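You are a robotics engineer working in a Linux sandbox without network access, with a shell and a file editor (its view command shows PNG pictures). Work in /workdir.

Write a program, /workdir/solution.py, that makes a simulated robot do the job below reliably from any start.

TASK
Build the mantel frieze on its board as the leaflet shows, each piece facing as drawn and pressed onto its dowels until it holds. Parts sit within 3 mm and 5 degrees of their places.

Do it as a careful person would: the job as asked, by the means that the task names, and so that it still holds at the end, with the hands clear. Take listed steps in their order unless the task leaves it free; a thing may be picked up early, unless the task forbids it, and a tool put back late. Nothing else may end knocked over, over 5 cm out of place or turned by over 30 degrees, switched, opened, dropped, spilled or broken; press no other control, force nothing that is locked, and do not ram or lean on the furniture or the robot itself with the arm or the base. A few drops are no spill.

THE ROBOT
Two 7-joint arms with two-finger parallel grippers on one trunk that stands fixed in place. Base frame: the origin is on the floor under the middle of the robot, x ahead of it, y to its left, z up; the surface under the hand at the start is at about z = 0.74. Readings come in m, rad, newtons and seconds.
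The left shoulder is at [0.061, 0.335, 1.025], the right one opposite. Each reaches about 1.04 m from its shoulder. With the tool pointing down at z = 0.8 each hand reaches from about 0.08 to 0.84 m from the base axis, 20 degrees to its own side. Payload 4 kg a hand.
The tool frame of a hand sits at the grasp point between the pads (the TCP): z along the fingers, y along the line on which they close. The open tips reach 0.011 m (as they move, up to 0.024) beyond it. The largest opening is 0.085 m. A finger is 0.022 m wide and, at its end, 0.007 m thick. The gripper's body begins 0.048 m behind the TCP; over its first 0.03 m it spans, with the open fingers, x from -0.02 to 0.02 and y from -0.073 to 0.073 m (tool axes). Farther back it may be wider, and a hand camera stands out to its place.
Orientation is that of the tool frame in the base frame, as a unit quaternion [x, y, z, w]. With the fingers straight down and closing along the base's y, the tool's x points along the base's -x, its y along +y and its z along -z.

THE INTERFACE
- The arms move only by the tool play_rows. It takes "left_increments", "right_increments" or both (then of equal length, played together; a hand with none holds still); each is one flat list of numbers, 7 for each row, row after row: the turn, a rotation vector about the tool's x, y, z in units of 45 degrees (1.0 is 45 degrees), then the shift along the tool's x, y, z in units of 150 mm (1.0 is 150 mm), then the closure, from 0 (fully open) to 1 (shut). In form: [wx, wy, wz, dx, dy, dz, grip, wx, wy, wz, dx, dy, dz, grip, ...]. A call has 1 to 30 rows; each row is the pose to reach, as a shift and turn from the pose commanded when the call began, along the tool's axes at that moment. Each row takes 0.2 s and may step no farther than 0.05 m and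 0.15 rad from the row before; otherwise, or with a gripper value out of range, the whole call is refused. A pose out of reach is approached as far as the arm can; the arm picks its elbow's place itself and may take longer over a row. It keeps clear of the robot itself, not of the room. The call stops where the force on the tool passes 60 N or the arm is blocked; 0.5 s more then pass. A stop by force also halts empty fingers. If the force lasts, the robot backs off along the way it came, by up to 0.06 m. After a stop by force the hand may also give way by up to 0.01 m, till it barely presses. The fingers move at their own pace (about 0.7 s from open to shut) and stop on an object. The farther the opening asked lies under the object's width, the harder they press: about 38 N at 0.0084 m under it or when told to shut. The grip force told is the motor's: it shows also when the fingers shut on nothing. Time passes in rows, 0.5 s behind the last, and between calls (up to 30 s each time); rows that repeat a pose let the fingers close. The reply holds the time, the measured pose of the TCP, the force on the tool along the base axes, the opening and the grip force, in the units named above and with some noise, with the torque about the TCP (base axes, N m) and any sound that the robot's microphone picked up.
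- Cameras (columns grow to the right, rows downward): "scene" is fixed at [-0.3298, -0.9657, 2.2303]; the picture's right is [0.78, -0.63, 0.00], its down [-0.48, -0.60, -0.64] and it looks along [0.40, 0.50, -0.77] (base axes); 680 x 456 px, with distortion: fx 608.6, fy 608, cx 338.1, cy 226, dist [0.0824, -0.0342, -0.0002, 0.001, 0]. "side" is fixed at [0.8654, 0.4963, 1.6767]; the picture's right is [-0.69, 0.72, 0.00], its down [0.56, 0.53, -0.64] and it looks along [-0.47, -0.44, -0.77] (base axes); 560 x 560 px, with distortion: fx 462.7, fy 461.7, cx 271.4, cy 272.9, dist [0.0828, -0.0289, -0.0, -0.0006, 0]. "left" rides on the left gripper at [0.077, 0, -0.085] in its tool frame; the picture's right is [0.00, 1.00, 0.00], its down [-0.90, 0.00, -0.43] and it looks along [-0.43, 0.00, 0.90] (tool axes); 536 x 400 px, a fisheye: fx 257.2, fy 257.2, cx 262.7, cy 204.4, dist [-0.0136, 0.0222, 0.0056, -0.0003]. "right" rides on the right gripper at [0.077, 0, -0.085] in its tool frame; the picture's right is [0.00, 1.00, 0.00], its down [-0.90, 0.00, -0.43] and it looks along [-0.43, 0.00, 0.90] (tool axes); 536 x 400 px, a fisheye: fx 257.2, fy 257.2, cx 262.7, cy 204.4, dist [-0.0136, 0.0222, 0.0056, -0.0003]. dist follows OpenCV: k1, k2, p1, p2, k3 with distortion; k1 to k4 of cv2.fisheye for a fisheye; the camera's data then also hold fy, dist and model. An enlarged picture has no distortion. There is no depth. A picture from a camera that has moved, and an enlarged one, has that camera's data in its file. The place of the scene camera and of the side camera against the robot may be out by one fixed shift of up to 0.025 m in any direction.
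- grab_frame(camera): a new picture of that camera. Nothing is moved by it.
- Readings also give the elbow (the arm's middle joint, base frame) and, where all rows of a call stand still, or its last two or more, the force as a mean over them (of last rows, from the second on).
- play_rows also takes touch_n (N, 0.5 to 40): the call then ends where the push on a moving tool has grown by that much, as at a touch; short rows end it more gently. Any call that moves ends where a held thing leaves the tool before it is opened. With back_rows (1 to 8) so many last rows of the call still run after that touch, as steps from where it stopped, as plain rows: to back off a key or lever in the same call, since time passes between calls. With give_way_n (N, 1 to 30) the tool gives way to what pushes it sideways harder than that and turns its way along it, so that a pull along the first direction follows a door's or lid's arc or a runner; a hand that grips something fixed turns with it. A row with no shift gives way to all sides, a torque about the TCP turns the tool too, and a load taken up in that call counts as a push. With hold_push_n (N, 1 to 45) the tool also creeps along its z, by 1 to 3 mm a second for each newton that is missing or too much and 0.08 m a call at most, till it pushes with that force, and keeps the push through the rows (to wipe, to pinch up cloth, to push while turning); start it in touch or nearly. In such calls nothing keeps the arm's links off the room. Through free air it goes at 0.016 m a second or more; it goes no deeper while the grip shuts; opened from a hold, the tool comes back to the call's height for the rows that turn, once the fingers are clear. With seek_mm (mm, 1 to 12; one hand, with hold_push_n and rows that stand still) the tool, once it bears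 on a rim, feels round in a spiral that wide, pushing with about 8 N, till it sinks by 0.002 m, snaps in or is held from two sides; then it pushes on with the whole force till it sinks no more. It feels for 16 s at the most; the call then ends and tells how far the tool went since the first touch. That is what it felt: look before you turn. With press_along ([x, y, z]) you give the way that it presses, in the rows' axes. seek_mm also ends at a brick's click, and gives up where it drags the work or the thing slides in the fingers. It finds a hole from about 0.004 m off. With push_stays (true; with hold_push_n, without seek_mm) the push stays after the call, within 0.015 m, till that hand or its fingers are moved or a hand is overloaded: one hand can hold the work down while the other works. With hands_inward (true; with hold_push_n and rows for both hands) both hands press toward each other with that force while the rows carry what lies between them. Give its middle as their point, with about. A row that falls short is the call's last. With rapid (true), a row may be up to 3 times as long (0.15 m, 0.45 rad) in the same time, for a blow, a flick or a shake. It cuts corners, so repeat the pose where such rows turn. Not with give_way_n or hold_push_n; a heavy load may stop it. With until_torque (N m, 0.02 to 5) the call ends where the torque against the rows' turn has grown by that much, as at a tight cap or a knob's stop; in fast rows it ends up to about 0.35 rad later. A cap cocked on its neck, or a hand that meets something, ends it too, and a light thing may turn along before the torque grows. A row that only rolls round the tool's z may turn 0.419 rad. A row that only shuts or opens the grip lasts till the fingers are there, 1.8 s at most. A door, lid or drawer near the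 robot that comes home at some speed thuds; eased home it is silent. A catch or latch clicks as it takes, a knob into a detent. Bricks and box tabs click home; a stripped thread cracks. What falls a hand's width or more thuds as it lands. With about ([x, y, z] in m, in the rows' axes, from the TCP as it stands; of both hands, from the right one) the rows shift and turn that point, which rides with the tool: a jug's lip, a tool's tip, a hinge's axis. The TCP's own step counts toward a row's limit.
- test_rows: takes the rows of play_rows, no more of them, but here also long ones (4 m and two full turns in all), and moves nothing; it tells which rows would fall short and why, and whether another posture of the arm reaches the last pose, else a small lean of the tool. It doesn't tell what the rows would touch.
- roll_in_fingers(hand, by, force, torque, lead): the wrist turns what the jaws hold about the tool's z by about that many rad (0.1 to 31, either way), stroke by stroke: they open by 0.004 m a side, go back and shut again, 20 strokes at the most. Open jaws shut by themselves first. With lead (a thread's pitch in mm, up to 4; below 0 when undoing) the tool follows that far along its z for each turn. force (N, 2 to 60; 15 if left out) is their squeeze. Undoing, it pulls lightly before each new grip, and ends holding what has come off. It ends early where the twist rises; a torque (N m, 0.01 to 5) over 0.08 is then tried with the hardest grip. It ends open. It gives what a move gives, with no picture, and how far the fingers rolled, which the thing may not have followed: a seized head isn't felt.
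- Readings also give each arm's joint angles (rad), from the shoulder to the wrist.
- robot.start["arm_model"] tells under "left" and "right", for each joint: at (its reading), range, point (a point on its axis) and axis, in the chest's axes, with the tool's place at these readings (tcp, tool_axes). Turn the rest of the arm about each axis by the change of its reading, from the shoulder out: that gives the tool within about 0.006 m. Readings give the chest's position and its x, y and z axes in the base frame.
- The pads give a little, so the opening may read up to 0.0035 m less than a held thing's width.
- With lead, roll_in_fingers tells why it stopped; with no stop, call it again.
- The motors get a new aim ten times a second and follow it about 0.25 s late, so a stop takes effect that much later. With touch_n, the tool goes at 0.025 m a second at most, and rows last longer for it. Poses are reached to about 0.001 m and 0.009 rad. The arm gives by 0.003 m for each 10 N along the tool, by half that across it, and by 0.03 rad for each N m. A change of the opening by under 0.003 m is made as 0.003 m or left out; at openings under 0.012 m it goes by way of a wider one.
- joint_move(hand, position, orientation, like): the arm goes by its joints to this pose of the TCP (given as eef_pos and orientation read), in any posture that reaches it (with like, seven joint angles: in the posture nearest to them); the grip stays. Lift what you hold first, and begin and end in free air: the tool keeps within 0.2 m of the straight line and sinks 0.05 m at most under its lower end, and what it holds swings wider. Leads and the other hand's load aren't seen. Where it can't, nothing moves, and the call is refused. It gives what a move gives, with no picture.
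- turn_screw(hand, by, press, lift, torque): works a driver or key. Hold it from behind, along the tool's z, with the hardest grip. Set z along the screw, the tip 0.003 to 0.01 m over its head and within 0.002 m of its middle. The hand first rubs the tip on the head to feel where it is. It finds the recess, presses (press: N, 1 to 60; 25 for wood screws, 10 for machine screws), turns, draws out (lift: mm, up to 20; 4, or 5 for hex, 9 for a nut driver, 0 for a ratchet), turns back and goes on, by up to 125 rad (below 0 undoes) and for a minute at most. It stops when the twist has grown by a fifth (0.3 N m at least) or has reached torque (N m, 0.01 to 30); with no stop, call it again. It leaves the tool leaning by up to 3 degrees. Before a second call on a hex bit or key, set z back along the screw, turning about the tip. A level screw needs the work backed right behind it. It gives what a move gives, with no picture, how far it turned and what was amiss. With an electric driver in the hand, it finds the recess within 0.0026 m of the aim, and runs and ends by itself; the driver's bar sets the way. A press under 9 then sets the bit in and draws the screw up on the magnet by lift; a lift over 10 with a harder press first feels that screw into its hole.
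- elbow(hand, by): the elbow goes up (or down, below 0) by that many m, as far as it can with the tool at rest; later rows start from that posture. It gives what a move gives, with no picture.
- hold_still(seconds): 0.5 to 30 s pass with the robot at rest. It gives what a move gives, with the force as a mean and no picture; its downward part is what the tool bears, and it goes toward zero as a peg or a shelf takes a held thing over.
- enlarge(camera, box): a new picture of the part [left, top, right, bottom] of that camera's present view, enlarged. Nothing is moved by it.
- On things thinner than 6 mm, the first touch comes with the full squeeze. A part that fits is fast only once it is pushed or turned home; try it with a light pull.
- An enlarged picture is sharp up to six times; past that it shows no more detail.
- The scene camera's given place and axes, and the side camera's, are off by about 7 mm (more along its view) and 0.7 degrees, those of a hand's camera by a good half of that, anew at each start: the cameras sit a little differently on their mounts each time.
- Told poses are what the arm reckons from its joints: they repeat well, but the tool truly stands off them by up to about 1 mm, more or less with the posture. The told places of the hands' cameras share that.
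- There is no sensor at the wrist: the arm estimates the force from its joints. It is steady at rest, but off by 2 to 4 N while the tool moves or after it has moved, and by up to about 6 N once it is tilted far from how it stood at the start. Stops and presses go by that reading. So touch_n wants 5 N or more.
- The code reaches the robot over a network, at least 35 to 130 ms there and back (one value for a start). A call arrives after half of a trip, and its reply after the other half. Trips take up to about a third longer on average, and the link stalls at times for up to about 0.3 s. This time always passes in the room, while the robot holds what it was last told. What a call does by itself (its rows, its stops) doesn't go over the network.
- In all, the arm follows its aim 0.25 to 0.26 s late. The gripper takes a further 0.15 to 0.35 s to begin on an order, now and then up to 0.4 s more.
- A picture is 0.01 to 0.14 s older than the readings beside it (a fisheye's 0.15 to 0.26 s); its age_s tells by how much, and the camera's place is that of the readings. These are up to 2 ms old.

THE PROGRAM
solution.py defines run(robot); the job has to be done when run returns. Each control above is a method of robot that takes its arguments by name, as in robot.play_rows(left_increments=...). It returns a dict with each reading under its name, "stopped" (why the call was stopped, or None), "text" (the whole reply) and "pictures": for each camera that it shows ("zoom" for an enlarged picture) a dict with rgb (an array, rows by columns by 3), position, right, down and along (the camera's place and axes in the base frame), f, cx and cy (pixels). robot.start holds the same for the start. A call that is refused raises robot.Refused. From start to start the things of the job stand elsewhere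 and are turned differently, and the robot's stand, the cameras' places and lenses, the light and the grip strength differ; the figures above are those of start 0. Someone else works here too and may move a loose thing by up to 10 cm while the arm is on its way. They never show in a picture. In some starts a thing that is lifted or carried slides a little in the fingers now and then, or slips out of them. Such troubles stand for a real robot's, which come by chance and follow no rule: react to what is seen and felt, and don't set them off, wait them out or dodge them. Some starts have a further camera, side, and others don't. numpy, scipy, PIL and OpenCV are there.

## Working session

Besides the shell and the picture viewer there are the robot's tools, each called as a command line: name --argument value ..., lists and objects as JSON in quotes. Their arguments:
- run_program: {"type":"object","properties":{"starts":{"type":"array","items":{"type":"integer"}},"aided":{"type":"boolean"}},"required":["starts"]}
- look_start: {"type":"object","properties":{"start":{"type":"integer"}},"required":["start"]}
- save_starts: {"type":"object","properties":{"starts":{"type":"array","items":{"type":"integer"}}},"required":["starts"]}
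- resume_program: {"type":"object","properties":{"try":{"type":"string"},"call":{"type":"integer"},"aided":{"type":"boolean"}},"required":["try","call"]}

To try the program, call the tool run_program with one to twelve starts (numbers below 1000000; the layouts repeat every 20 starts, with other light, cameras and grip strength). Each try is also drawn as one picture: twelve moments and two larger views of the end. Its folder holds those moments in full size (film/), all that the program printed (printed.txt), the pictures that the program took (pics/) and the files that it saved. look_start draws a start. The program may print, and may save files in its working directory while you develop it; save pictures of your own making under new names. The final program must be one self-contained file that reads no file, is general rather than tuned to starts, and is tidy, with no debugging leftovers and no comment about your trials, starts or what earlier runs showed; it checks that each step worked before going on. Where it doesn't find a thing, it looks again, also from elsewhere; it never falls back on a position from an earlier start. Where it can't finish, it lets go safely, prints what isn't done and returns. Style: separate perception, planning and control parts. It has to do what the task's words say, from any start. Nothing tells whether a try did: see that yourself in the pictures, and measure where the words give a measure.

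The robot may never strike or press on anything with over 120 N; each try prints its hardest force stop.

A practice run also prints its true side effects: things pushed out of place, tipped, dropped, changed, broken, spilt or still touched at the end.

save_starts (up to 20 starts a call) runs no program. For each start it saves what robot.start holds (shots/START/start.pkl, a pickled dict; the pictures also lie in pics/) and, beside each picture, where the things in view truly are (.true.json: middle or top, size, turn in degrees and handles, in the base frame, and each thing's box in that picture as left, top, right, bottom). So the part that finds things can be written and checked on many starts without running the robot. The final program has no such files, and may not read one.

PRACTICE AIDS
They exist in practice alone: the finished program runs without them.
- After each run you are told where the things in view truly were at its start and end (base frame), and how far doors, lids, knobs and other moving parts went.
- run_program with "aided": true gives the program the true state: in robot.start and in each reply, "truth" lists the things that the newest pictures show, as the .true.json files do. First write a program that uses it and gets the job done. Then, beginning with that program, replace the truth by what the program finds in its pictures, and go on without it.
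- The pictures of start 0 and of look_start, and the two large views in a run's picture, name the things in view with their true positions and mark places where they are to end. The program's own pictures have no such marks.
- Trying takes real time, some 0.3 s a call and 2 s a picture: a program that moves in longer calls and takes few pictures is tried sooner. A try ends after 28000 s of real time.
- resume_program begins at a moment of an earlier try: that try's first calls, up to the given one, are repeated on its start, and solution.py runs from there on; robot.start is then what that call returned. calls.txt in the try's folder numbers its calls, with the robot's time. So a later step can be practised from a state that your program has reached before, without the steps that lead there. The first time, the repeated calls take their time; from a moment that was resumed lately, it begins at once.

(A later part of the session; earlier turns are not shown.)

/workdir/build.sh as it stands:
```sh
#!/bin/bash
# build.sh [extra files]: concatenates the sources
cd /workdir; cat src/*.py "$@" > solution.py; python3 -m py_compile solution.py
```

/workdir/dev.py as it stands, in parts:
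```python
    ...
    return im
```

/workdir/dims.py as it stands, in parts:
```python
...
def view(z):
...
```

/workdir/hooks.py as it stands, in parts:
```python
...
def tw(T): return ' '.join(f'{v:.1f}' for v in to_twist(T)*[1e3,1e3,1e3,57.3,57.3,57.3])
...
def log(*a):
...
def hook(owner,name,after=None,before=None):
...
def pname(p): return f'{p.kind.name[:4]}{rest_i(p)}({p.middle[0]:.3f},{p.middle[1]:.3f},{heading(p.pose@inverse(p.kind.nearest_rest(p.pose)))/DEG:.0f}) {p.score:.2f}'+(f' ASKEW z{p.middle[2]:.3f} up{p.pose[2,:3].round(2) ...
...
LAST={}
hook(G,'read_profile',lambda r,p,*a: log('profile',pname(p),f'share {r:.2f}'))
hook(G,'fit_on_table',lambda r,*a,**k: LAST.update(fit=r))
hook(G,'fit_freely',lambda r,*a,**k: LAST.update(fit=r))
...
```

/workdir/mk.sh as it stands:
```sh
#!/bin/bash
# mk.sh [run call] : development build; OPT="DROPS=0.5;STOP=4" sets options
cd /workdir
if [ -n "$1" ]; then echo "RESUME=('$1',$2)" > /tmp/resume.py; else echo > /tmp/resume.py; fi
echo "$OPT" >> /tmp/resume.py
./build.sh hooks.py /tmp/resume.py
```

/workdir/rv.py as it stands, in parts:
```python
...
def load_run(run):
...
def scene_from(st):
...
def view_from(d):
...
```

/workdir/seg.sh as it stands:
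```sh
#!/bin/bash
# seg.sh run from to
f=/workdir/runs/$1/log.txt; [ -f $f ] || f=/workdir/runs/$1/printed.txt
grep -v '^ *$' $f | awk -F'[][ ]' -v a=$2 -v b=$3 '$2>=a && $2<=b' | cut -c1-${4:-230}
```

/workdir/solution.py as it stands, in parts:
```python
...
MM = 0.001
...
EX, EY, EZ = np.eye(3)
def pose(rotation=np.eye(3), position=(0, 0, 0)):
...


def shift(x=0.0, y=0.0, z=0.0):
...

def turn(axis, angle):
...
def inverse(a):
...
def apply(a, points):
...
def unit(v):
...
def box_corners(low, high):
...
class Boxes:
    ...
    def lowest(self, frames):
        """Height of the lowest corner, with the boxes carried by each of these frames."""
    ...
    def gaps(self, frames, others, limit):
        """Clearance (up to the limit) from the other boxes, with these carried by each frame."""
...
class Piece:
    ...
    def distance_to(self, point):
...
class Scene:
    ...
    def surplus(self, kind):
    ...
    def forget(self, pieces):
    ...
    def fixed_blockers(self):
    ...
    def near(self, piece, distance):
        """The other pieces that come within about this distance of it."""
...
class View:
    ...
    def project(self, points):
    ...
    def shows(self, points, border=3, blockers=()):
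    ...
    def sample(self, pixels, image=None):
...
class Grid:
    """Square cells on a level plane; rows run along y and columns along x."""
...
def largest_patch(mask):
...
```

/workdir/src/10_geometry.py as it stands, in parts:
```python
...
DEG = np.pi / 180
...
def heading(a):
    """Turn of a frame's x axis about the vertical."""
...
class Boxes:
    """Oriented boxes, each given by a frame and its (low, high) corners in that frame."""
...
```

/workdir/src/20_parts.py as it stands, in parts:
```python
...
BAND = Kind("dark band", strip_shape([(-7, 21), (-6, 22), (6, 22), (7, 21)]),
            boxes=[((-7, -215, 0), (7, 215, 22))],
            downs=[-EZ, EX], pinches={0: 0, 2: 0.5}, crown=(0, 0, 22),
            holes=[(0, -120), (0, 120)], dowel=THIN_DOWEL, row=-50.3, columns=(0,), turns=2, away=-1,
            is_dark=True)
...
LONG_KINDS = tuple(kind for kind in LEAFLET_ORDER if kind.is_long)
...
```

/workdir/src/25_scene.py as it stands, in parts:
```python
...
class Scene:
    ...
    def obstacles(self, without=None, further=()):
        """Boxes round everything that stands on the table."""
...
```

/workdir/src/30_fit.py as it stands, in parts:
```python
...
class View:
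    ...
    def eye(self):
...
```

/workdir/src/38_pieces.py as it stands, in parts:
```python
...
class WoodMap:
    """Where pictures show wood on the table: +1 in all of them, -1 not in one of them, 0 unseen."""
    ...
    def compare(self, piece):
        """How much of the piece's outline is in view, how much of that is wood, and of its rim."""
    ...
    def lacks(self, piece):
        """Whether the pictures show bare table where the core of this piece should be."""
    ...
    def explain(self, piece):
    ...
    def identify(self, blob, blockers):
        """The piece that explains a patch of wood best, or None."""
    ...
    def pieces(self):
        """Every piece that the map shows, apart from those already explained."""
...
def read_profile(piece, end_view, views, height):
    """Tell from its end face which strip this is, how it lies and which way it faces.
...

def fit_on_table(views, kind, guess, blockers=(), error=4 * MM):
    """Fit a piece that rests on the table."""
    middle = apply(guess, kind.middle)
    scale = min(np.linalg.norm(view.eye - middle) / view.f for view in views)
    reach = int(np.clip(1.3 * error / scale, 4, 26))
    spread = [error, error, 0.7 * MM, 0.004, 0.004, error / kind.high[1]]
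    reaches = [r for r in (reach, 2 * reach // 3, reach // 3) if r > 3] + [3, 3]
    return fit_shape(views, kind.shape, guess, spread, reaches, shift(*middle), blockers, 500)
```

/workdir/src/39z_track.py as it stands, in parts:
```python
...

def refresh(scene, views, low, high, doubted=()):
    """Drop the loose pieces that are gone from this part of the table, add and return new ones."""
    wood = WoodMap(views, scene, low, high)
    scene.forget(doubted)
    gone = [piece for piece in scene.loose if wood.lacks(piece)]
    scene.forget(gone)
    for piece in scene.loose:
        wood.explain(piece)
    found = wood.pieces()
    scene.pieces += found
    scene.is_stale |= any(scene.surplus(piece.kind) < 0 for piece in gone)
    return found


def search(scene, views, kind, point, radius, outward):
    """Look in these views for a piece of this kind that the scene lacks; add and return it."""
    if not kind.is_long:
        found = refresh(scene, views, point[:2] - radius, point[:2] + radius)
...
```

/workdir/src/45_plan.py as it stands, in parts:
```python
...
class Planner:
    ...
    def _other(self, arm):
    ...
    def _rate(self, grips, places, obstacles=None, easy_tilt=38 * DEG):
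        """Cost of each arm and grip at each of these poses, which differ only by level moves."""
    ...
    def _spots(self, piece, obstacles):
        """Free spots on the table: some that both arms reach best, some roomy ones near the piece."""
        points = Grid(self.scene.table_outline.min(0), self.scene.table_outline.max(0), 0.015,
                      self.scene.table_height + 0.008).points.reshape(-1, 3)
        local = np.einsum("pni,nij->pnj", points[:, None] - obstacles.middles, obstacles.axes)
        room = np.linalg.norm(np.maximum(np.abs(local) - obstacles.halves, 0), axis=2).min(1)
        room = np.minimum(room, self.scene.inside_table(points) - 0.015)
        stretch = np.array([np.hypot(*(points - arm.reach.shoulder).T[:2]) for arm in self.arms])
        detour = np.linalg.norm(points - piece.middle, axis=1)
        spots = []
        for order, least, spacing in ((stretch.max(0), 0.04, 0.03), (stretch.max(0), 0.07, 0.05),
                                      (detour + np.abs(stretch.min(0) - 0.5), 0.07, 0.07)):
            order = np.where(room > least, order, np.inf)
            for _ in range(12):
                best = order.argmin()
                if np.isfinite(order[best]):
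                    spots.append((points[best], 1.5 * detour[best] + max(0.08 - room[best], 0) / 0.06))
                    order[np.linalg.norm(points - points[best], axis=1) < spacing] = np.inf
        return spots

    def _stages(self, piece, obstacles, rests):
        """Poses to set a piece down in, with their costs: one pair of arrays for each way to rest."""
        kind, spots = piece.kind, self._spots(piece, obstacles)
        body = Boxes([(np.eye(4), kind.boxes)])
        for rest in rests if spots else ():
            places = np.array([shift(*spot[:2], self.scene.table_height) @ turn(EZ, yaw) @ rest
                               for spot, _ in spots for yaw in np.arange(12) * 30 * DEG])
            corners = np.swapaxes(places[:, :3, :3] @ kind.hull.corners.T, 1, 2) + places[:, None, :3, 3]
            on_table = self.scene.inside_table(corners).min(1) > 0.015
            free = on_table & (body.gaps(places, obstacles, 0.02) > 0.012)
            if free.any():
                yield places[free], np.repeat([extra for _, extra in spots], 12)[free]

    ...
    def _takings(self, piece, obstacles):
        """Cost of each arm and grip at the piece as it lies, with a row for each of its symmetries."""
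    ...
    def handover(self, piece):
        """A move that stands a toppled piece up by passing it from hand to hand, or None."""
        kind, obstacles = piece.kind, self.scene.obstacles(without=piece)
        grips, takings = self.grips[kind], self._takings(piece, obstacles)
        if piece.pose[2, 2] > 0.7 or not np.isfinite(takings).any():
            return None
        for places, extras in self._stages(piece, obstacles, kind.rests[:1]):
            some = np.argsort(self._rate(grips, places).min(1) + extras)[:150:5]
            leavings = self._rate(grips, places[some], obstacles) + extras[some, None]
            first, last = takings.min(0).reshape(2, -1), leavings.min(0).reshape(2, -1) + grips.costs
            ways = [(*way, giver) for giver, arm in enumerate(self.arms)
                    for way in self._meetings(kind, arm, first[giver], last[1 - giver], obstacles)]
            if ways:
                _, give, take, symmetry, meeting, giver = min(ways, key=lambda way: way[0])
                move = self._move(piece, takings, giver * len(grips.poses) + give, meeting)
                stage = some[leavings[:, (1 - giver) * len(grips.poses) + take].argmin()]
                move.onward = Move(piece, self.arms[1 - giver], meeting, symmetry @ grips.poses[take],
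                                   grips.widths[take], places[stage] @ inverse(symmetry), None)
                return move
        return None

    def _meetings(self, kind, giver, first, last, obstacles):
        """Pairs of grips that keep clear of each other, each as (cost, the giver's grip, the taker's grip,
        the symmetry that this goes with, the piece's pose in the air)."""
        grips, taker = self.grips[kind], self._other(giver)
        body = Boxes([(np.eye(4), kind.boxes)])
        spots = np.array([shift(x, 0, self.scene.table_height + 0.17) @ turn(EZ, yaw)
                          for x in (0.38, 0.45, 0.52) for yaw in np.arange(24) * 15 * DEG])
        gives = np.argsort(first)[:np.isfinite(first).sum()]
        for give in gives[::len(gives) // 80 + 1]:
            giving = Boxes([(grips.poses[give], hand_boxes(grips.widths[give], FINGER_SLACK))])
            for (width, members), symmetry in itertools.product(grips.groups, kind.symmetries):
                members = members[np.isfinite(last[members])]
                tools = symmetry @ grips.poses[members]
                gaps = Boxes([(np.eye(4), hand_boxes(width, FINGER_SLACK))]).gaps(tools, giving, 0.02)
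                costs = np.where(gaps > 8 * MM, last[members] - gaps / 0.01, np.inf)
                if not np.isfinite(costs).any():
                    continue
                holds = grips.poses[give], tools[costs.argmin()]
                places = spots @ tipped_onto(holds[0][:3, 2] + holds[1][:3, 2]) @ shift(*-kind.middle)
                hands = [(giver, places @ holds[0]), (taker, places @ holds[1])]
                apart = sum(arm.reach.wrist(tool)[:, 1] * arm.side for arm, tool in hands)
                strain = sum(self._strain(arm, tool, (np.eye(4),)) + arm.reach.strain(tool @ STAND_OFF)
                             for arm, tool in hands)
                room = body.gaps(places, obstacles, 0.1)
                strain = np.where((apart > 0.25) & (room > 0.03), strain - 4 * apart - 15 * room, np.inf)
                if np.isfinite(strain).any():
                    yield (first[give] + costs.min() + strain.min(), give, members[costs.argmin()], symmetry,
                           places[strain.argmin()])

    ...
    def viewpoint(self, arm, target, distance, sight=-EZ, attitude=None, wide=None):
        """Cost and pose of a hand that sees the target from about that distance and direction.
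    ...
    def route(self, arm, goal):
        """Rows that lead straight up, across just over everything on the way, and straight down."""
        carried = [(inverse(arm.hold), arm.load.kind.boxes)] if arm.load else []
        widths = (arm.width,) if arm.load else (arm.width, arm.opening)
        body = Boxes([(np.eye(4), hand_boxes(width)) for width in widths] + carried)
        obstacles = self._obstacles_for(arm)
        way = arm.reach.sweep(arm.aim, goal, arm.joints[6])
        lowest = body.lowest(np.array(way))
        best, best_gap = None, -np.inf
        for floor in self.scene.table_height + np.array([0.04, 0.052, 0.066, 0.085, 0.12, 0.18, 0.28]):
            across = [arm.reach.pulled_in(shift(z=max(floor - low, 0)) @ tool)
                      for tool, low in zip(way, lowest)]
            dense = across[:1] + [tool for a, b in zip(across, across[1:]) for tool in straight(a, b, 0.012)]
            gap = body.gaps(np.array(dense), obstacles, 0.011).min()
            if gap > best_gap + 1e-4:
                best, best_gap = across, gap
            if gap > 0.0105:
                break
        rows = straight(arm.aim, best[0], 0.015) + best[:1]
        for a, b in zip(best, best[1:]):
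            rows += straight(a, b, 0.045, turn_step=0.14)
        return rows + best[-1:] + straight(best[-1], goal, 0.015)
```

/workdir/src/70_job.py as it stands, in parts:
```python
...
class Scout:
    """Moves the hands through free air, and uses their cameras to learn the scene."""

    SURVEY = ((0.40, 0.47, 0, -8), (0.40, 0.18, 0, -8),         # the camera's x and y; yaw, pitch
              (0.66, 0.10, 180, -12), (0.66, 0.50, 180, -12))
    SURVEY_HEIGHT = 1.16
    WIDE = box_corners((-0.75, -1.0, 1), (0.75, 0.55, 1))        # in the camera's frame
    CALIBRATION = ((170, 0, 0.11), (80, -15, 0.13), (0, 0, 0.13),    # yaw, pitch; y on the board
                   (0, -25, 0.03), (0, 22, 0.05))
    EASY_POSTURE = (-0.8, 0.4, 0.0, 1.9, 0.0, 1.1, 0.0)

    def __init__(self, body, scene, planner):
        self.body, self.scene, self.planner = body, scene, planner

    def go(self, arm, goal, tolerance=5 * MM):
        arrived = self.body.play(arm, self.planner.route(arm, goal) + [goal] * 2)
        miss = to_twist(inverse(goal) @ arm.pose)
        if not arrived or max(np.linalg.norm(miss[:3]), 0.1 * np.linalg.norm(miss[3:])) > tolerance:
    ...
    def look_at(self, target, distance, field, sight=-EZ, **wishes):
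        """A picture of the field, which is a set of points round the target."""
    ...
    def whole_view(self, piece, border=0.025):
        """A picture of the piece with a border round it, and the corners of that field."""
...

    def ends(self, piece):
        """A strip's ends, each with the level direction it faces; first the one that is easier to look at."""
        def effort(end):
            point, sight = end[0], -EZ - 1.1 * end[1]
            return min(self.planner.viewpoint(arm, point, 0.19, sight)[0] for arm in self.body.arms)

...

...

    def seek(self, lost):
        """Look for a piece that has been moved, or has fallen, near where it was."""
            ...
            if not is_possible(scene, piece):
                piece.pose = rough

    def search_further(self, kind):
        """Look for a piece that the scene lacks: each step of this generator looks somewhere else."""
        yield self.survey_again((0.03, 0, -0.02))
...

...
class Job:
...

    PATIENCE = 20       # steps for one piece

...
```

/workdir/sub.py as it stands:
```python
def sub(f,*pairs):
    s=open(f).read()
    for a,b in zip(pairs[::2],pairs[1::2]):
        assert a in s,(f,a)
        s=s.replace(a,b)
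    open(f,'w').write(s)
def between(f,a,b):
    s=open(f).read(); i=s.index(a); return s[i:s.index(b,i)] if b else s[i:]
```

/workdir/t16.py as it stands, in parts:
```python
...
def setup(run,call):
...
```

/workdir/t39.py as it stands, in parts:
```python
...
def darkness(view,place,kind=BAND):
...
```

```bash
cd /workdir; cat > ed1.py <<'E'
from sub import *
sub('src/20_parts.py','downs=[-EZ, EX], pinches={0: 0, 2: 0.5}','downs=[-EZ, EX, EZ], pinches={0: 0, 2: 0.5}')
sub('src/38_pieces.py','''def fit_on_table(''','''def read_holes(scene, view, piece):
    """The band looks the same rolled half over, but for its holes.  Roll its pose to suit the face that
    the picture shows; False if the picture cannot tell."""
    kind, shades = piece.kind, []
    rolled = piece.pose @ shift(*kind.middle) @ turn(EY, np.pi) @ shift(*-kind.middle)
    facing, averted = sorted((piece.pose, rolled), key=lambda place: apply(inverse(place), view.eye)[2])
    blockers = scene.fixed_blockers() + scene.blockers(scene.near(piece, 0.08))
    for hole in kind.holes * MM:
        spots = Grid(hole - (2 * MM, 5 * MM), hole + (2 * MM, 5 * MM), 0.5 * MM, 0).points.reshape(-1, 3)
        lines = apply(facing, spots + np.array([0, -7, 7])[:, None, None] * MM * EY)
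        is_square = unit(lines[0, 0] - view.eye) @ facing[:3, 2] > 0.45
        if is_square and view.shows(lines.reshape(-1, 3), blockers=blockers).all():
            here, *beside = view.sample(view.project(lines), view.smooth[..., 1]) + 5
            shades.append((here / np.min(beside, 0)).min())
    if shades:
        piece.pose = facing if min(shades) < 0.75 else averted
    return bool(shades)


def fit_on_table(''')
sub('src/39z_track.py',between('src/39z_track.py','def refresh','def search'),'''def refresh(scene, views, low, high, doubted=()):
    """Drop the loose pieces that are gone from this part of the table, add and return new ones.
    Doubted pieces are identified anew; a strip that lies too close to others for that is taken as it was."""
    wood = WoodMap(views, scene, low, high)
    gone = [piece for piece in scene.loose if wood.lacks(piece)]
    scene.forget([*gone, *doubted])
    for piece in scene.loose:
        wood.explain(piece)
    found = wood.pieces()
    found += [piece for piece in doubted if piece.kind.is_long and piece not in gone
              and not any(new.kind.is_long and new.distance_to(piece.middle) < 0.01 for new in found)]
    scene.pieces += found
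    scene.is_stale |= any(scene.surplus(piece.kind) < 0 for piece in gone if piece not in doubted)
    return found


''')
sub('src/45_plan.py','''        """A move that stands a toppled piece up by passing it from hand to hand, or None."""
''','''        """A move that stands a toppled piece up by passing it from hand to hand, or None.
        A strip that lies upside down is first laid on its side."""
''','''        for places, extras in self._stages(piece, obstacles, kind.rests[:1]):
            some =''','''        rest = kind.rests[1] if kind.is_long and piece.pose[2, 2] < -0.7 else kind.rests[0]
        for places, extras in self._stages(piece, obstacles, [rest]):
            some =''','''room = body.gaps(places, obstacles, 0.1)
''','''room = np.minimum(body.gaps(places, obstacles, 0.1), body.lowest(places) - self.scene.table_height)
''','0.12, 0.18, 0.28]','0.12, 0.18, 0.28, 0.33]')
sub('src/70_job.py',between('src/70_job.py','    def ends(','    def seek('),'''    def easiest(self, spots):
        """Points, each with the level direction it faces, in order of how easy they are to look at."""
        def effort(spot):
            point, sight = spot[0], -EZ - self.SLANT * spot[1]
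            return min(self.planner.viewpoint(arm, point, 0.19, sight)[0] for arm in self.body.arms)

        return sorted(spots, key=effort)

    def look_aslant(self, point, outward):
        field = point + box_corners((-0.035,) * 3, (0.035,) * 3)
        return self.look_at(point, 0.19, field, -EZ - self.SLANT * outward)

    def ends(self, strip):
        along = unit(strip.pose[:3, 1] * (1, 1, 0))
        return self.easiest([(strip.middle + way * strip.kind.high[1], way) for way in (along, -along)])

    def find_holes(self, band, view):
        """Learn which face of the band has the holes: from the view at hand, or else from its sides."""
        if read_holes(self.scene, view, band):
            return
        along, across = band.pose[:3, 1], unit(np.cross(EZ, band.pose[:3, 1]))
        spots = [(band.middle + y * MM * along, way) for _, y in BAND.holes for way in (across, -across)]
        for spot in self.easiest(spots):
            if read_holes(self.scene, self.look_aslant(*spot), band):
                return

    def read_strip(self, strip, view):
        """Learn which strip this is, how it lies and which way it faces."""
        for end in self.ends(strip):
            if read_profile(strip, self.look_aslant(*end), [view], self.scene.table_height) > 0.9:
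                break
        if strip.kind is BAND:
            self.find_holes(strip, view)

    def inspect(self, piece):
        """Identify a piece on the table anew from close by; returns what is found in its stead."""
        scene, (view, corners) = self.scene, self.whole_view(piece)
        low, high = corners.min(0)[:2] - 0.03, corners.max(0)[:2] + 0.03
        found = refresh(scene, [view], low, high, [piece])
        found = [new for new in found if new.distance_to(piece.middle) < 0.01]
        for new in found:
            if new.kind.is_long:
                self.read_strip(new, view)
            new.inspected = True
        if any(scene.surplus(kind) < 0 for kind in LONG_KINDS):
            refresh(scene, [view], low, high)       # two strips side by side may have been taken for one
        return [new for new in found if new in scene.pieces]

''','''                piece.pose = rough
''','''                piece.pose = rough
            if kind is BAND:
                self.find_holes(piece, views[-1])
''','''    EASY_POSTURE =''','''    SLANT = 1.1     # of the line of sight to a strip's end or side
    EASY_POSTURE =''','PATIENCE = 20 ','PATIENCE = 30 ')
sub('hooks.py',"hook(G,'fit_on_table'","hook(G,'read_holes',lambda r,sc,v,p: log('holes',v.call,r,pname(p),'was',LAST['was']),lambda sc,v,p: LAST.update(was=pname(p)))\nhook(G,'fit_on_table'")
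E
python3 ed1.py; ./build.sh; awk 'length>110' solution.py
cat > t40.py <<'E'
from t16 import *
R=load_run('032_start65')
for c,nxt in ((485,498),(507,521),(450,465),(530,543)):
    v=view_from(R[c]); sc=scene_from(R[nxt]['state']); p=[p for p in sc.loose if p.kind is BAND][0]
    corners=apply(p.pose, box_corners(p.kind.low - .025, p.kind.high + .025)); low,high=corners.min(0)[:2]-.03,corners.max(0)[:2]+.03
    w=WoodMap([v],sc,low,high)
    for q in sc.loose: w.explain(q)
    q=w.identify(largest_patch(w.field>0),[]); print(q.kind.name,tw(q.pose),q.score,np.array(w.compare(q)))
    print(c,[(q.kind.name,tw(q.pose)) for q in refresh(sc,[v],low,high)])
E
python3 t40.py
```

```text
                room = np.minimum(body.gaps(places, obstacles, 0.1), body.lowest(places) - self.scene.table_height)
rounded moulding 360.4 0.1 739.7 -0.0 0.0 0.5 0.718750211878157 [0.8932 0.9466 0.    ]
485 [('rounded moulding', '360.4 0.1 739.7 -0.0 0.0 0.5')]
rounded moulding 361.1 0.6 739.7 -0.0 0.0 0.6 0.7610666185658077 [0.8055 0.9495 0.    ]
507 [('rounded moulding', '361.1 0.6 739.7 -0.0 0.0 0.6')]
cornice 374.0 -10.3 739.7 -0.0 0.0 0.5 0.37133336309231724 [0.185  0.7627 0.0614]
450 [('toothed strip', '388.1 -206.4 763.7 89.7 -9.3 -9.3')]
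rounded moulding 360.3 -0.1 739.7 -0.0 0.0 0.5 0.7723286644450758 [0.7701 0.9528 0.    ]
530 [('rounded moulding', '360.3 -0.1 739.7 -0.0 0.0 0.5')]
```

```bash
cd /workdir; cat > ed1.py <<'E'
from sub import *
sub('src/45_plan.py','''                room = np.minimum(body.gaps(places, obstacles, 0.1), body.lowest(places) - self.scene.table_height)
''','''                room = np.minimum(body.gaps(places, obstacles, 0.1), body.lowest(places) - table)
''','''        grips, taker = self.grips[kind], self._other(giver)
''','''        grips, taker, table = self.grips[kind], self._other(giver), self.scene.table_height
''','shift(x, 0, self.scene.table_height + 0.17)','shift(x, 0, table + 0.17)')
E
python3 ed1.py; OPT="STOP=8" ./mk.sh 032_start65 839; awk 'length>110' src/*.py
```

```text
(no output)
```

resume_program --try "032_start65" --call 839

```text
start 65: the program ran to its end; ended at 3350 s after 356 calls; force stops 0; side effects: none; picture: runs/033_start65/film.png
truly, at the start (base frame, m): grooved block middle [0.747, 0.282, 0.748], turned -104.0 degrees; grooved block middle [0.397, 0.438, 0.748], turned 137.0 degrees; grooved block middle [0.44, 0.294, 0.748], turned -109.0 degrees; grooved block middle [0.547, 0.474, 0.748], turned 141.0 degrees; round rosette middle [0.283, 0.28, 0.747], turned -55.0 degrees; round rosette middle [0.3, 0.365, 0.747], turned 135.0 degrees; round rosette middle [0.707, 0.4, 0.747], turned 140.0 degrees; dark flat band middle [0.332, -0.018, 0.751], turned -90.0 degrees; toothed strip middle [0.375, -0.262, 0.748], turned 103.0 degrees; toothed strip middle [0.509, -0.332, 0.748], turned -89.0 degrees; toothed strip middle [0.562, -0.365, 0.748], turned 167.0 degrees; toothed strip middle [0.414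, -0.497, 0.748], turned -168.0 degrees; rounded moulding middle [0.366, 0.0, 0.753], turned -90.0 degrees; tall block middle [0.488, -0.474, 0.747], turned -69.0 degrees; tall block middle [0.334, -0.336, 0.747], turned 133.0 degrees; tall block middle [0.718, -0.4, 0.747], turned 177.0 degrees
truly, at the end (base frame, m): grooved block middle [0.552, -0.181, 0.767], turned -90.0 degrees; grooved block middle [0.552, 0.059, 0.767], turned -90.0 degrees; grooved block middle [0.552, 0.179, 0.767], turned -90.0 degrees; grooved block middle [0.552, -0.061, 0.767], turned -90.0 degrees; round rosette middle [0.552, -0.121, 0.765], turned -16.0 degrees; round rosette middle [0.552, -0.001, 0.765], turned -15.0 degrees; round rosette middle [0.552, 0.119, 0.765], turned 171.0 degrees; dark flat band middle [0.704, 0.463, 0.751], turned 150.0 degrees; toothed strip middle [0.399, -0.311, 0.748], turned 99.0 degrees; toothed strip middle [0.509, -0.332, 0.748], turned -89.0 degrees; toothed strip middle [0.562, -0.365, 0.748], turned 167.0 degrees; toothed strip middle [0.414, -0.497, 0.748], turned -168.0 degrees; rounded moulding middle [0.36, 0.0, 0.753], turned -89.0 degrees; tall block middle [0.488, -0.474, 0.747], turned -69.0 degrees; tall block middle [0.334, -0.336, 0.747], turned 133.0 degrees; tall block middle [0.718, -0.4, 0.747], turned 177.0 degrees
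1062s END 7 hold; [(845, 'drag'), (859, 'drag'), (870, 'drag'), (881, 'drag'), (892, 'drag'), (903, 'drag'), (914, 'drag'), (925, 'drag'), (936, 'drag'), (947, 'drag'), (960, 'drag'), (971, 'drag'), (984, 'drag'), (995, 'drag'), (1008, 'drag'), (1019, 'drag'), (1032, 'drag'), (1043, 'drag'), (1056, 'drag'), (1067, 'drag'), (1080, 'drag'), (1091, 'drag'), (1103, 'drag'), (1114, 'drag'), (1127, 'drag'), (1138, 'drag'), (1151, 'drag'), (1162, 'drag'), (1175, 'drag'), (1186, 'drag'), (1193, 'GIVEUP', 'dark band gets no nearer to its place')] slides [] stuck []
```

```bash
cd /workdir; ./seg.sh 033_start65 839 875 230 | head -50; cat > t41.py <<'E'
from t16 import *
sc,arms,pl=setup('033_start65',852) if __import__('os').path.exists('runs/033_start65/state852.pkl') else setup('033_start65',sorted(int(f.split('state')[1][:-4]) for f in glob.glob('runs/033_start65/state*.pkl'))[1])
p=[p for p in sc.loose if p.kind is BAND][0]; print(tw(p.pose))
ob=sc.obstacles(p); tk=pl._takings(p,ob); print(np.isfinite(tk).sum(1))
g=pl.grips[BAND]; print(len(g.poses),[(w,len(m)) for w,m in g.groups])
for places,extras in pl._stages(p,ob,[BAND.rests[1]]):
    print(len(places)); r=pl._rate(g,places); print(np.isfinite(r).any(1).sum())
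t=time.time(); print(pl.handover(p),time.time()-t)
E
python3 t41.py
```

```text
[839 2253s 628] == checkpoint dark band
[842 2263s 633] refresh [0, 0, 1, 4, 1, 4, 1] dark0(0.737,0.425,60) 0.81
[845 2272s 636] profile dark0(0.737,0.425,60) 0.81 share 1.00
[845 2272s 636] holes 842 True dark2(0.737,0.425,-120) 0.81 was dark0(0.737,0.425,60) 0.81
[845 2272s 636] HANDOVER dark2(0.737,0.425,-120) 0.81 None
[845 2272s 637] DRAG dark2(0.737,0.425,-120) 0.81 ('left', '736.6 424.9 785.9 -46.6 173.9 0.0', '-15.0 26.0 0.0 0.0 0.0 0.0')
[851 2291s 643]    ! stopped in row 5 (left hand): touch None
[853 2295s 644]   dragged  786.5:2,-2,6
[853 2295s 644] == checkpoint dark band
[856 2304s 649] refresh [0, 0, 1, 4, 1, 4, 1] dark0(0.723,0.450,-120) 0.80
[859 2313s 652] profile dark0(0.723,0.450,-120) 0.80 share 1.00
[859 2313s 652] holes 856 True dark2(0.723,0.450,60) 0.80 was dark0(0.723,0.450,-120) 0.80
[859 2313s 653] HANDOVER dark2(0.723,0.450,60) 0.80 None
[859 2313s 654] DRAG dark2(0.723,0.450,60) 0.80 ('left', '723.3 450.0 785.9 -46.6 173.9 0.0', '-26.0 15.0 0.0 0.0 0.0 0.0')
[862 2324s 657]    ! stopped in row 5 (left hand): touch None
[864 2328s 658]   dragged  786.3:2,-3,6
[864 2328s 658] == checkpoint dark band
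[867 2337s 663] refresh [0, 0, 1, 4, 1, 4, 1] dark0(0.699,0.465,60) 0.50
[870 2346s 666] profile dark0(0.699,0.465,-120) 0.50 share 1.00
[870 2346s 666] holes 867 True dark2(0.699,0.465,60) 0.50 was dark0(0.699,0.465,-120) 0.50
[870 2346s 667] HANDOVER dark2(0.699,0.465,60) 0.50 None
[870 2346s 668] DRAG dark2(0.699,0.465,60) 0.50 ('left', '698.7 464.6 785.9 -46.6 173.9 0.0', '30.0 -0.1 0.0 0.0 0.0 0.0')
[873 2357s 671]    ! stopped in row 4 (left hand): touch None
[875 2361s 672]   dragged  786.2:-2,-1,7
[875 2361s 672] == checkpoint dark band
721.7 450.9 761.7 89.6 -156.1 0.0
[472 472]
2392 [(np.float64(0.014), 1612), (np.float64(0.022), 780)]
20
20
None 0.345233678817749
```

```bash
cd /workdir; cat > ed1.py <<'E'
from sub import *
sub('src/45_plan.py','''        """Free spots on the table: some that both arms reach best, some roomy ones near the piece."""
''','''        """Free spots on the table: some that both arms reach best, some roomy ones near the piece,
        and for a strip those in the narrow lanes straight ahead."""
''','''        spots = []
        for order, least, spacing in ((stretch.max(0), 0.04, 0.03), (stretch.max(0), 0.07, 0.05),
                                      (detour + np.abs(stretch.min(0) - 0.5), 0.07, 0.07)):
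''','''        wishes = [(stretch.max(0), 0.04, 0.03), (stretch.max(0), 0.07, 0.05),
                  (detour + np.abs(stretch.min(0) - 0.5), 0.07, 0.07)]
        if piece.kind.is_long:
            wishes.append((np.abs(points[:, 1]), 0.02, 0.014))
        spots = []
        for order, least, spacing in wishes:
''','''for yaw in np.arange(12) * 30 * DEG])
            corners''','''for yaw in yaws])
            corners''','''        body = Boxes([(np.eye(4), kind.boxes)])
        for rest in rests if spots else ():
''','''        body, yaws = Boxes([(np.eye(4), kind.boxes)]), heading(self.scene.board) + np.arange(12) * 30 * DEG
        for rest in rests if spots else ():
''')
E
python3 ed1.py; awk 'length>110' src/*.py; cat >> t41.py <<'E'
for places,extras in pl._stages(p,ob,[BAND.rests[1]]):
    print(np.c_[places[:,:2,3],extras][::2].round(3).tolist())
m=pl.handover(p); print(m.arm.name,tw(m.goal),tw(m.onward.goal)); print(sc.table_outline, tw(sc.board))
E
python3 t41.py
```

```text
721.7 450.9 761.7 89.6 -156.1 0.0
[472 472]
2392 [(np.float64(0.014), 1612), (np.float64(0.022), 780)]
34
34
<dev.Move object at 0x7f91465f8ad0> 2.7074882984161377
[[0.521, 0.429, 0.449], [0.581, 0.399, 0.301], [0.626, 0.369, 0.32], [0.512, 0.488, 0.323], [0.566, 0.414, 0.228], [0.641, 0.429, 0.114], [0.653, 0.449, 0.114], [0.716, 0.444, 0.006], [0.572, 0.488, 0.236], [0.656, 0.354, 0.272], [0.306, 0.004, 1.771], [0.396, 0.004, 1.511], [0.411, 0.004, 1.559], [0.306, -0.011, 1.788], [0.396, -0.011, 1.531], [0.411, -0.011, 1.579], [0.306, 0.019, 1.753]]
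left 517.0 7.3 917.4 117.5 -89.7 54.3 418.0 4.0 746.7 -0.1 -90.0 -0.1
[[ 0.94   0.6  ]
 [ 0.272  0.592]
 [ 0.276 -0.596]
 [ 0.948 -0.592]] 559.8 -0.7 757.8 0.1 -0.1 -0.1
```

```bash
cd /workdir; OPT="STOP=8" ./mk.sh 032_start65 839
```

```text
(no output)
```

resume_program --try "032_start65" --call 839

```text
start 65: the program ran to its end; ended at 2528 s after 123 calls; force stops 0; side effects: none; picture: runs/034_start65/film.png
truly, at the start (base frame, m): grooved block middle [0.747, 0.282, 0.748], turned -104.0 degrees; grooved block middle [0.397, 0.438, 0.748], turned 137.0 degrees; grooved block middle [0.44, 0.294, 0.748], turned -109.0 degrees; grooved block middle [0.547, 0.474, 0.748], turned 141.0 degrees; round rosette middle [0.283, 0.28, 0.747], turned -55.0 degrees; round rosette middle [0.3, 0.365, 0.747], turned 135.0 degrees; round rosette middle [0.707, 0.4, 0.747], turned 140.0 degrees; dark flat band middle [0.332, -0.018, 0.751], turned -90.0 degrees; toothed strip middle [0.375, -0.262, 0.748], turned 103.0 degrees; toothed strip middle [0.509, -0.332, 0.748], turned -89.0 degrees; toothed strip middle [0.562, -0.365, 0.748], turned 167.0 degrees; toothed strip middle [0.414, -0.497, 0.748], turned -168.0 degrees; rounded moulding middle [0.366, 0.0, 0.753], turned -90.0 degrees; tall block middle [0.488, -0.474, 0.747], turned -69.0 degrees; tall block middle [0.334, -0.336, 0.747], turned 133.0 degrees; tall block middle [0.718, -0.4, 0.747], turned 177.0 degrees
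truly, at the end (base frame, m): grooved block middle [0.552, -0.181, 0.767], turned -90.0 degrees; grooved block middle [0.552, 0.059, 0.767], turned -90.0 degrees; grooved block middle [0.552, 0.179, 0.767], turned -90.0 degrees; grooved block middle [0.552, -0.061, 0.767], turned -90.0 degrees; round rosette middle [0.552, -0.121, 0.765], turned -16.0 degrees; round rosette middle [0.552, -0.001, 0.765], turned -15.0 degrees; round rosette middle [0.552, 0.119, 0.765], turned 171.0 degrees; dark flat band middle [0.509, -0.001, 0.769], turned 90.0 degrees; toothed strip middle [0.399, -0.311, 0.748], turned 99.0 degrees; toothed strip middle [0.509, -0.332, 0.748], turned -89.0 degrees; toothed strip middle [0.562, -0.365, 0.748], turned 167.0 degrees; toothed strip middle [0.414, -0.497, 0.748], turned -168.0 degrees; rounded moulding middle [0.36, 0.0, 0.753], turned -89.0 degrees; tall block middle [0.488, -0.474, 0.747], turned -69.0 degrees; tall block middle [0.334, -0.336, 0.747], turned 133.0 degrees; tall block middle [0.718, -0.4, 0.747], turned 177.0 degrees
120s END 8 hold; [] slides [] stuck []
```

```bash
cd /workdir; ./seg.sh 034_start65 839 1100 250 | head -60
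```

```text
[839 2253s 2] == checkpoint dark band
[842 2263s 6] refresh [0, 0, 1, 4, 1, 4, 1] dark0(0.736,0.425,-120) 0.80
[845 2272s 9] profile dark0(0.737,0.425,60) 0.80 share 1.00
[845 2272s 9] holes 842 True dark2(0.737,0.425,-120) 0.80 was dark0(0.737,0.425,60) 0.80
[845 2272s 12] HANDOVER dark2(0.737,0.425,-120) 0.80 ('left', 'w14/22', '515.1 6.3 917.3 131.2 -75.1 60.0', 'holds', '0.0 -15.3 -10.3 -17.7 -17.7 -88.7', '|', '21.0 25.3 11.0 75.7 -58.1 -58.1', 'to', '418.0 4.0 746.7 -0.1 -90.0 -0.1')
[847 2279s 14] track True 0.99 -0.7 0.5 -0.5 0.0 -0.0 0.0
[851 2286s 16]   picked w14.0 [-0.1 -0.9 -0.7]
[856 2300s 24]   held 0.96 slide 0.6 0.1 0.1 0.1 -0.1 0.2 | at 6.4 7.8 158.8 130.9 -75.5 60.1 | 
[861 2313s 28]   both hold 0.022 [-0.77 -0.19  1.16] [ 0.49 -2.36  0.12]
[868 2331s 36]   held 0.78 slide -0.1 0.2 0.3 0.1 -0.4 0.3 | at -91.9 4.9 22.8 0.2 -89.8 -0.4 | 
[870 2334s 37]   release 
[872 2337s 38] == checkpoint dark band
[877 2350s 42] refresh [0, 0, 1, 4, 1, 4, 1] dark1(0.409,0.006,0) 0.74
[882 2362s 45] profile dark1(0.409,0.006,0) 0.74 share 1.00
[882 2362s 45] holes 877 False dark1(0.409,0.006,0) 0.74 was dark1(0.409,0.006,0) 0.74
[887 2374s 50] holes 887 True dark1(0.409,0.006,-180) 0.74 was dark1(0.409,0.006,0) 0.74
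[887 2374s 59] HANDOVER dark1(0.409,0.006,-180) 0.74 ('right', 'w22/14', '524.0 -7.1 902.3 -50.5 21.7 98.1', 'holds', '-20.2 21.8 11.0 72.7 63.7 63.7', '|', '-0.0 -20.3 28.6 -114.9 114.9 22.9', 'to', '407.0 -11.0 739.7 -0.0 -0.0 -0.1')
[892 2395s 66] track True 0.87 0.6 -1.9 1.6 -0.1 0.0 0.0
[896 2402s 67]   picked w22.0 [ 0.5  0.9 -3. ]
[899 2408s 71]   held 0.71 slide -0.0 0.2 0.0 0.0 -0.1 0.1 | at 15.1 -6.2 143.8 -20.8 -47.3 -70.4 | 
[904 2419s 76]   both hold 0.014 [ 0.71 -1.97  2.95] [-0.69 -0.7   0.01]
[911 2439s 85]   held 0.71 slide -0.3 0.2 -0.7 0.0 -0.1 0.2 | at -102.4 -11.0 18.0 -0.0 0.1 -0.2 | 
[913 2443s 87]   release 
[915 2445s 87] == checkpoint dark band
[920 2458s 91] refresh [0, 0, 1, 4, 1, 4, 1] dark0(0.408,-0.011,-180) 0.85
[925 2470s 95] profile dark0(0.408,-0.011,-180) 0.85 share 1.00
[925 2470s 95] holes 920 True dark0(0.408,-0.011,-180) 0.85 was dark0(0.408,-0.011,-180) 0.85
[925 2470s 95] MOVE dark band left w14 tilt 0/0 to [ 0.51  -0.001  0.758] slot q [0.222 0.737 0.883]
[927 2475s 97] track True 0.53 -0.6 -1.9 0.2 0.1 0.0 -0.1
[931 2481s 98]   picked w14.0 [-0.5 -2.1  0.1]
[936 2490s 104]   held 0.72 slide 2.4 0.0 -0.7 -0.0 0.0 -0.0 | at -2.6 1.8 30.8 -0.0 0.2 0.1 |  B 0.2 -0.3 0.3 0.0 -0.0 0.1 B 0.8 -0.5 0.3 0.0 0.0 0.1
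[940 2494s 106]   held 0.78 slide -0.1 0.1 -0.4 -0.1 0.1 -0.1 | at -3.3 -0.0 10.9 0.2 -0.2 0.1 |  B 0.5 -0.7 0.3 -0.1 -0.0 0.1 B 0.6 -0.7 0.5 -0.0 -0.0 0.1
[943 2496s 109]   held 0.78 slide 0.0 -0.0 0.2 -0.1 0.1 0.0 | at 0.5 0.2 10.4 0.0 0.3 0.0 |  B 0.3 -0.5 0.4 -0.1 -0.0 0.1 B 0.6 -0.7 0.6 -0.0 0.0 0.0
[945 2499s 111]   slide   793.4:1,-2,6
[947 2499s 112]   held 0.78 slide -0.2 0.1 -0.2 0.1 0.3 -0.0 | at 0.1 -0.0 1.7 -0.0 -0.1 0.0 |  B 0.3 -0.5 0.3 -0.1 -0.0 0.1 B 0.6 -0.7 0.7 -0.1 0.0 0.0
[947 2499s 112]   release 
[959 2519s 118]    ! None snap
[960 2521s 118]   push True left tilt 0 z0 804.6  805.6:-2,-3,9 805.5:-3,-2,16 805.3:-5,-0,24 804.3:-4,1,31
```

```bash
cd /workdir; python3 rv.py 034_start65 "[882,887,856]"; cat > t42.py <<'E'
from t39 import *
R=load_run(sys.argv[1])
for c in eval(sys.argv[2]):
    v=view_from(R[c]); sc=scene_from(R[c]['state']); p=[p for p in sc.loose if p.kind is BAND][0]
    rolled=p.pose@shift(*BAND.middle)@turn(EY,np.pi)@shift(*-BAND.middle)
    facing, averted = sorted((p.pose, rolled), key=lambda place: apply(inverse(place), v.eye)[2])
    print(c,darkness(v,facing))
E
python3 t42.py 034_start65 "[887]"; OPT="STOP=8" ./mk.sh 032_start65 299
```

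```text
887 [   nan 0.3332]
```

View /workdir/v/a.png

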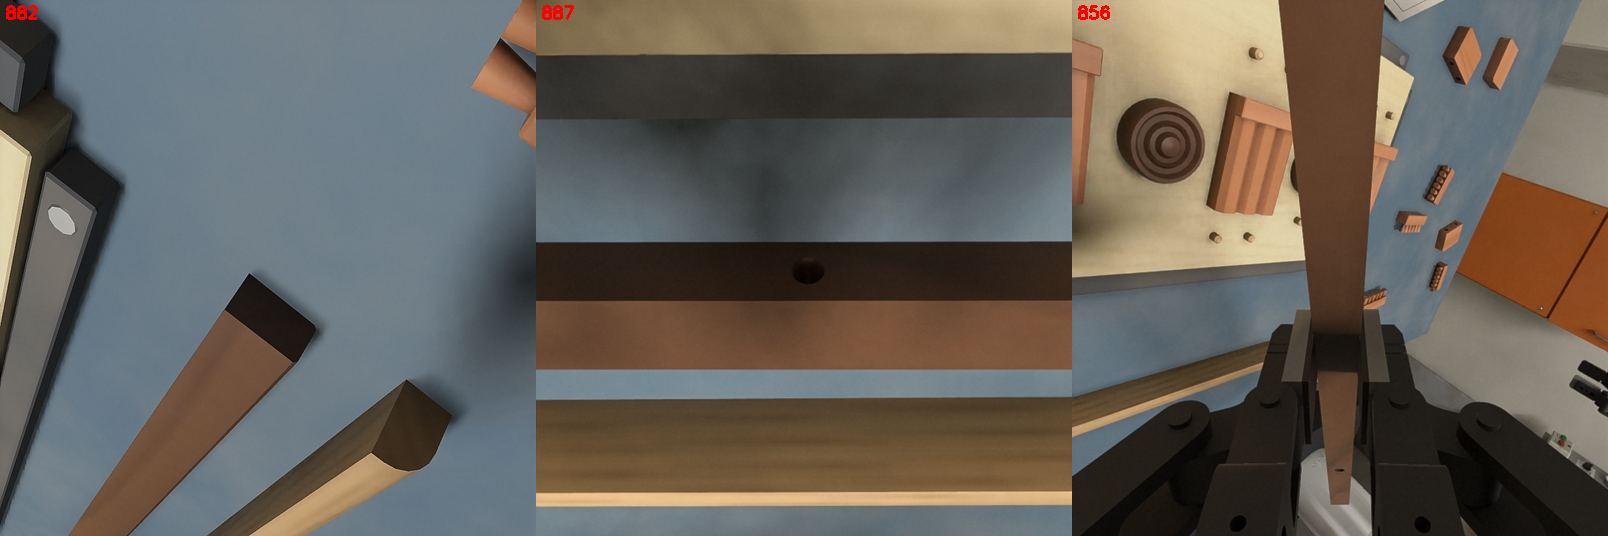

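resume_program --try "032_start65" --call 299

```text
start 65: the program ran to its end; ended at 1573 s after 352 calls; force stops 0; side effects: none; picture: runs/035_start65/film.png
truly, at the start (base frame, m): grooved block middle [0.747, 0.282, 0.748], turned -104.0 degrees; grooved block middle [0.397, 0.438, 0.748], turned 137.0 degrees; grooved block middle [0.44, 0.294, 0.748], turned -109.0 degrees; grooved block middle [0.547, 0.474, 0.748], turned 141.0 degrees; round rosette middle [0.283, 0.28, 0.747], turned -55.0 degrees; round rosette middle [0.3, 0.365, 0.747], turned 135.0 degrees; round rosette middle [0.707, 0.4, 0.747], turned 140.0 degrees; dark flat band middle [0.332, -0.018, 0.751], turned -90.0 degrees; toothed strip middle [0.375, -0.262, 0.748], turned 103.0 degrees; toothed strip middle [0.509, -0.332, 0.748], turned -89.0 degrees; toothed strip middle [0.562, -0.365, 0.748], turned 167.0 degrees; toothed strip middle [0.414, -0.497, 0.748], turned -168.0 degrees; rounded moulding middle [0.366, 0.0, 0.753], turned -90.0 degrees; tall block middle [0.488, -0.474, 0.747], turned -69.0 degrees; tall block middle [0.334, -0.336, 0.747], turned 133.0 degrees; tall block middle [0.718, -0.4, 0.747], turned 177.0 degrees
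truly, at the end (base frame, m): grooved block middle [0.552, -0.181, 0.767], turned -90.0 degrees; grooved block middle [0.552, 0.059, 0.767], turned -90.0 degrees; grooved block middle [0.552, 0.179, 0.767], turned -90.0 degrees; grooved block middle [0.552, -0.061, 0.767], turned -90.0 degrees; round rosette middle [0.552, -0.121, 0.765], turned -16.0 degrees; round rosette middle [0.552, -0.001, 0.765], turned -15.0 degrees; round rosette middle [0.552, 0.119, 0.765], turned 171.0 degrees; dark flat band middle [0.509, -0.001, 0.769], turned -90.0 degrees; toothed strip middle [0.399, -0.311, 0.748], turned 99.0 degrees; toothed strip middle [0.509, -0.332, 0.748], turned -89.0 degrees; toothed strip middle [0.562, -0.365, 0.748], turned 167.0 degrees; toothed strip middle [0.414, -0.497, 0.748], turned -168.0 degrees; rounded moulding middle [0.36, 0.0, 0.753], turned -90.0 degrees; tall block middle [0.488, -0.474, 0.747], turned -69.0 degrees; tall block middle [0.334, -0.336, 0.747], turned 133.0 degrees; tall block middle [0.718, -0.4, 0.747], turned 177.0 degrees
561s END 8 hold; [(319, 'toothed strip is not where it was'), (358, 'drag'), (398, 'survey'), (548, 'drag')] slides [] stuck []
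```

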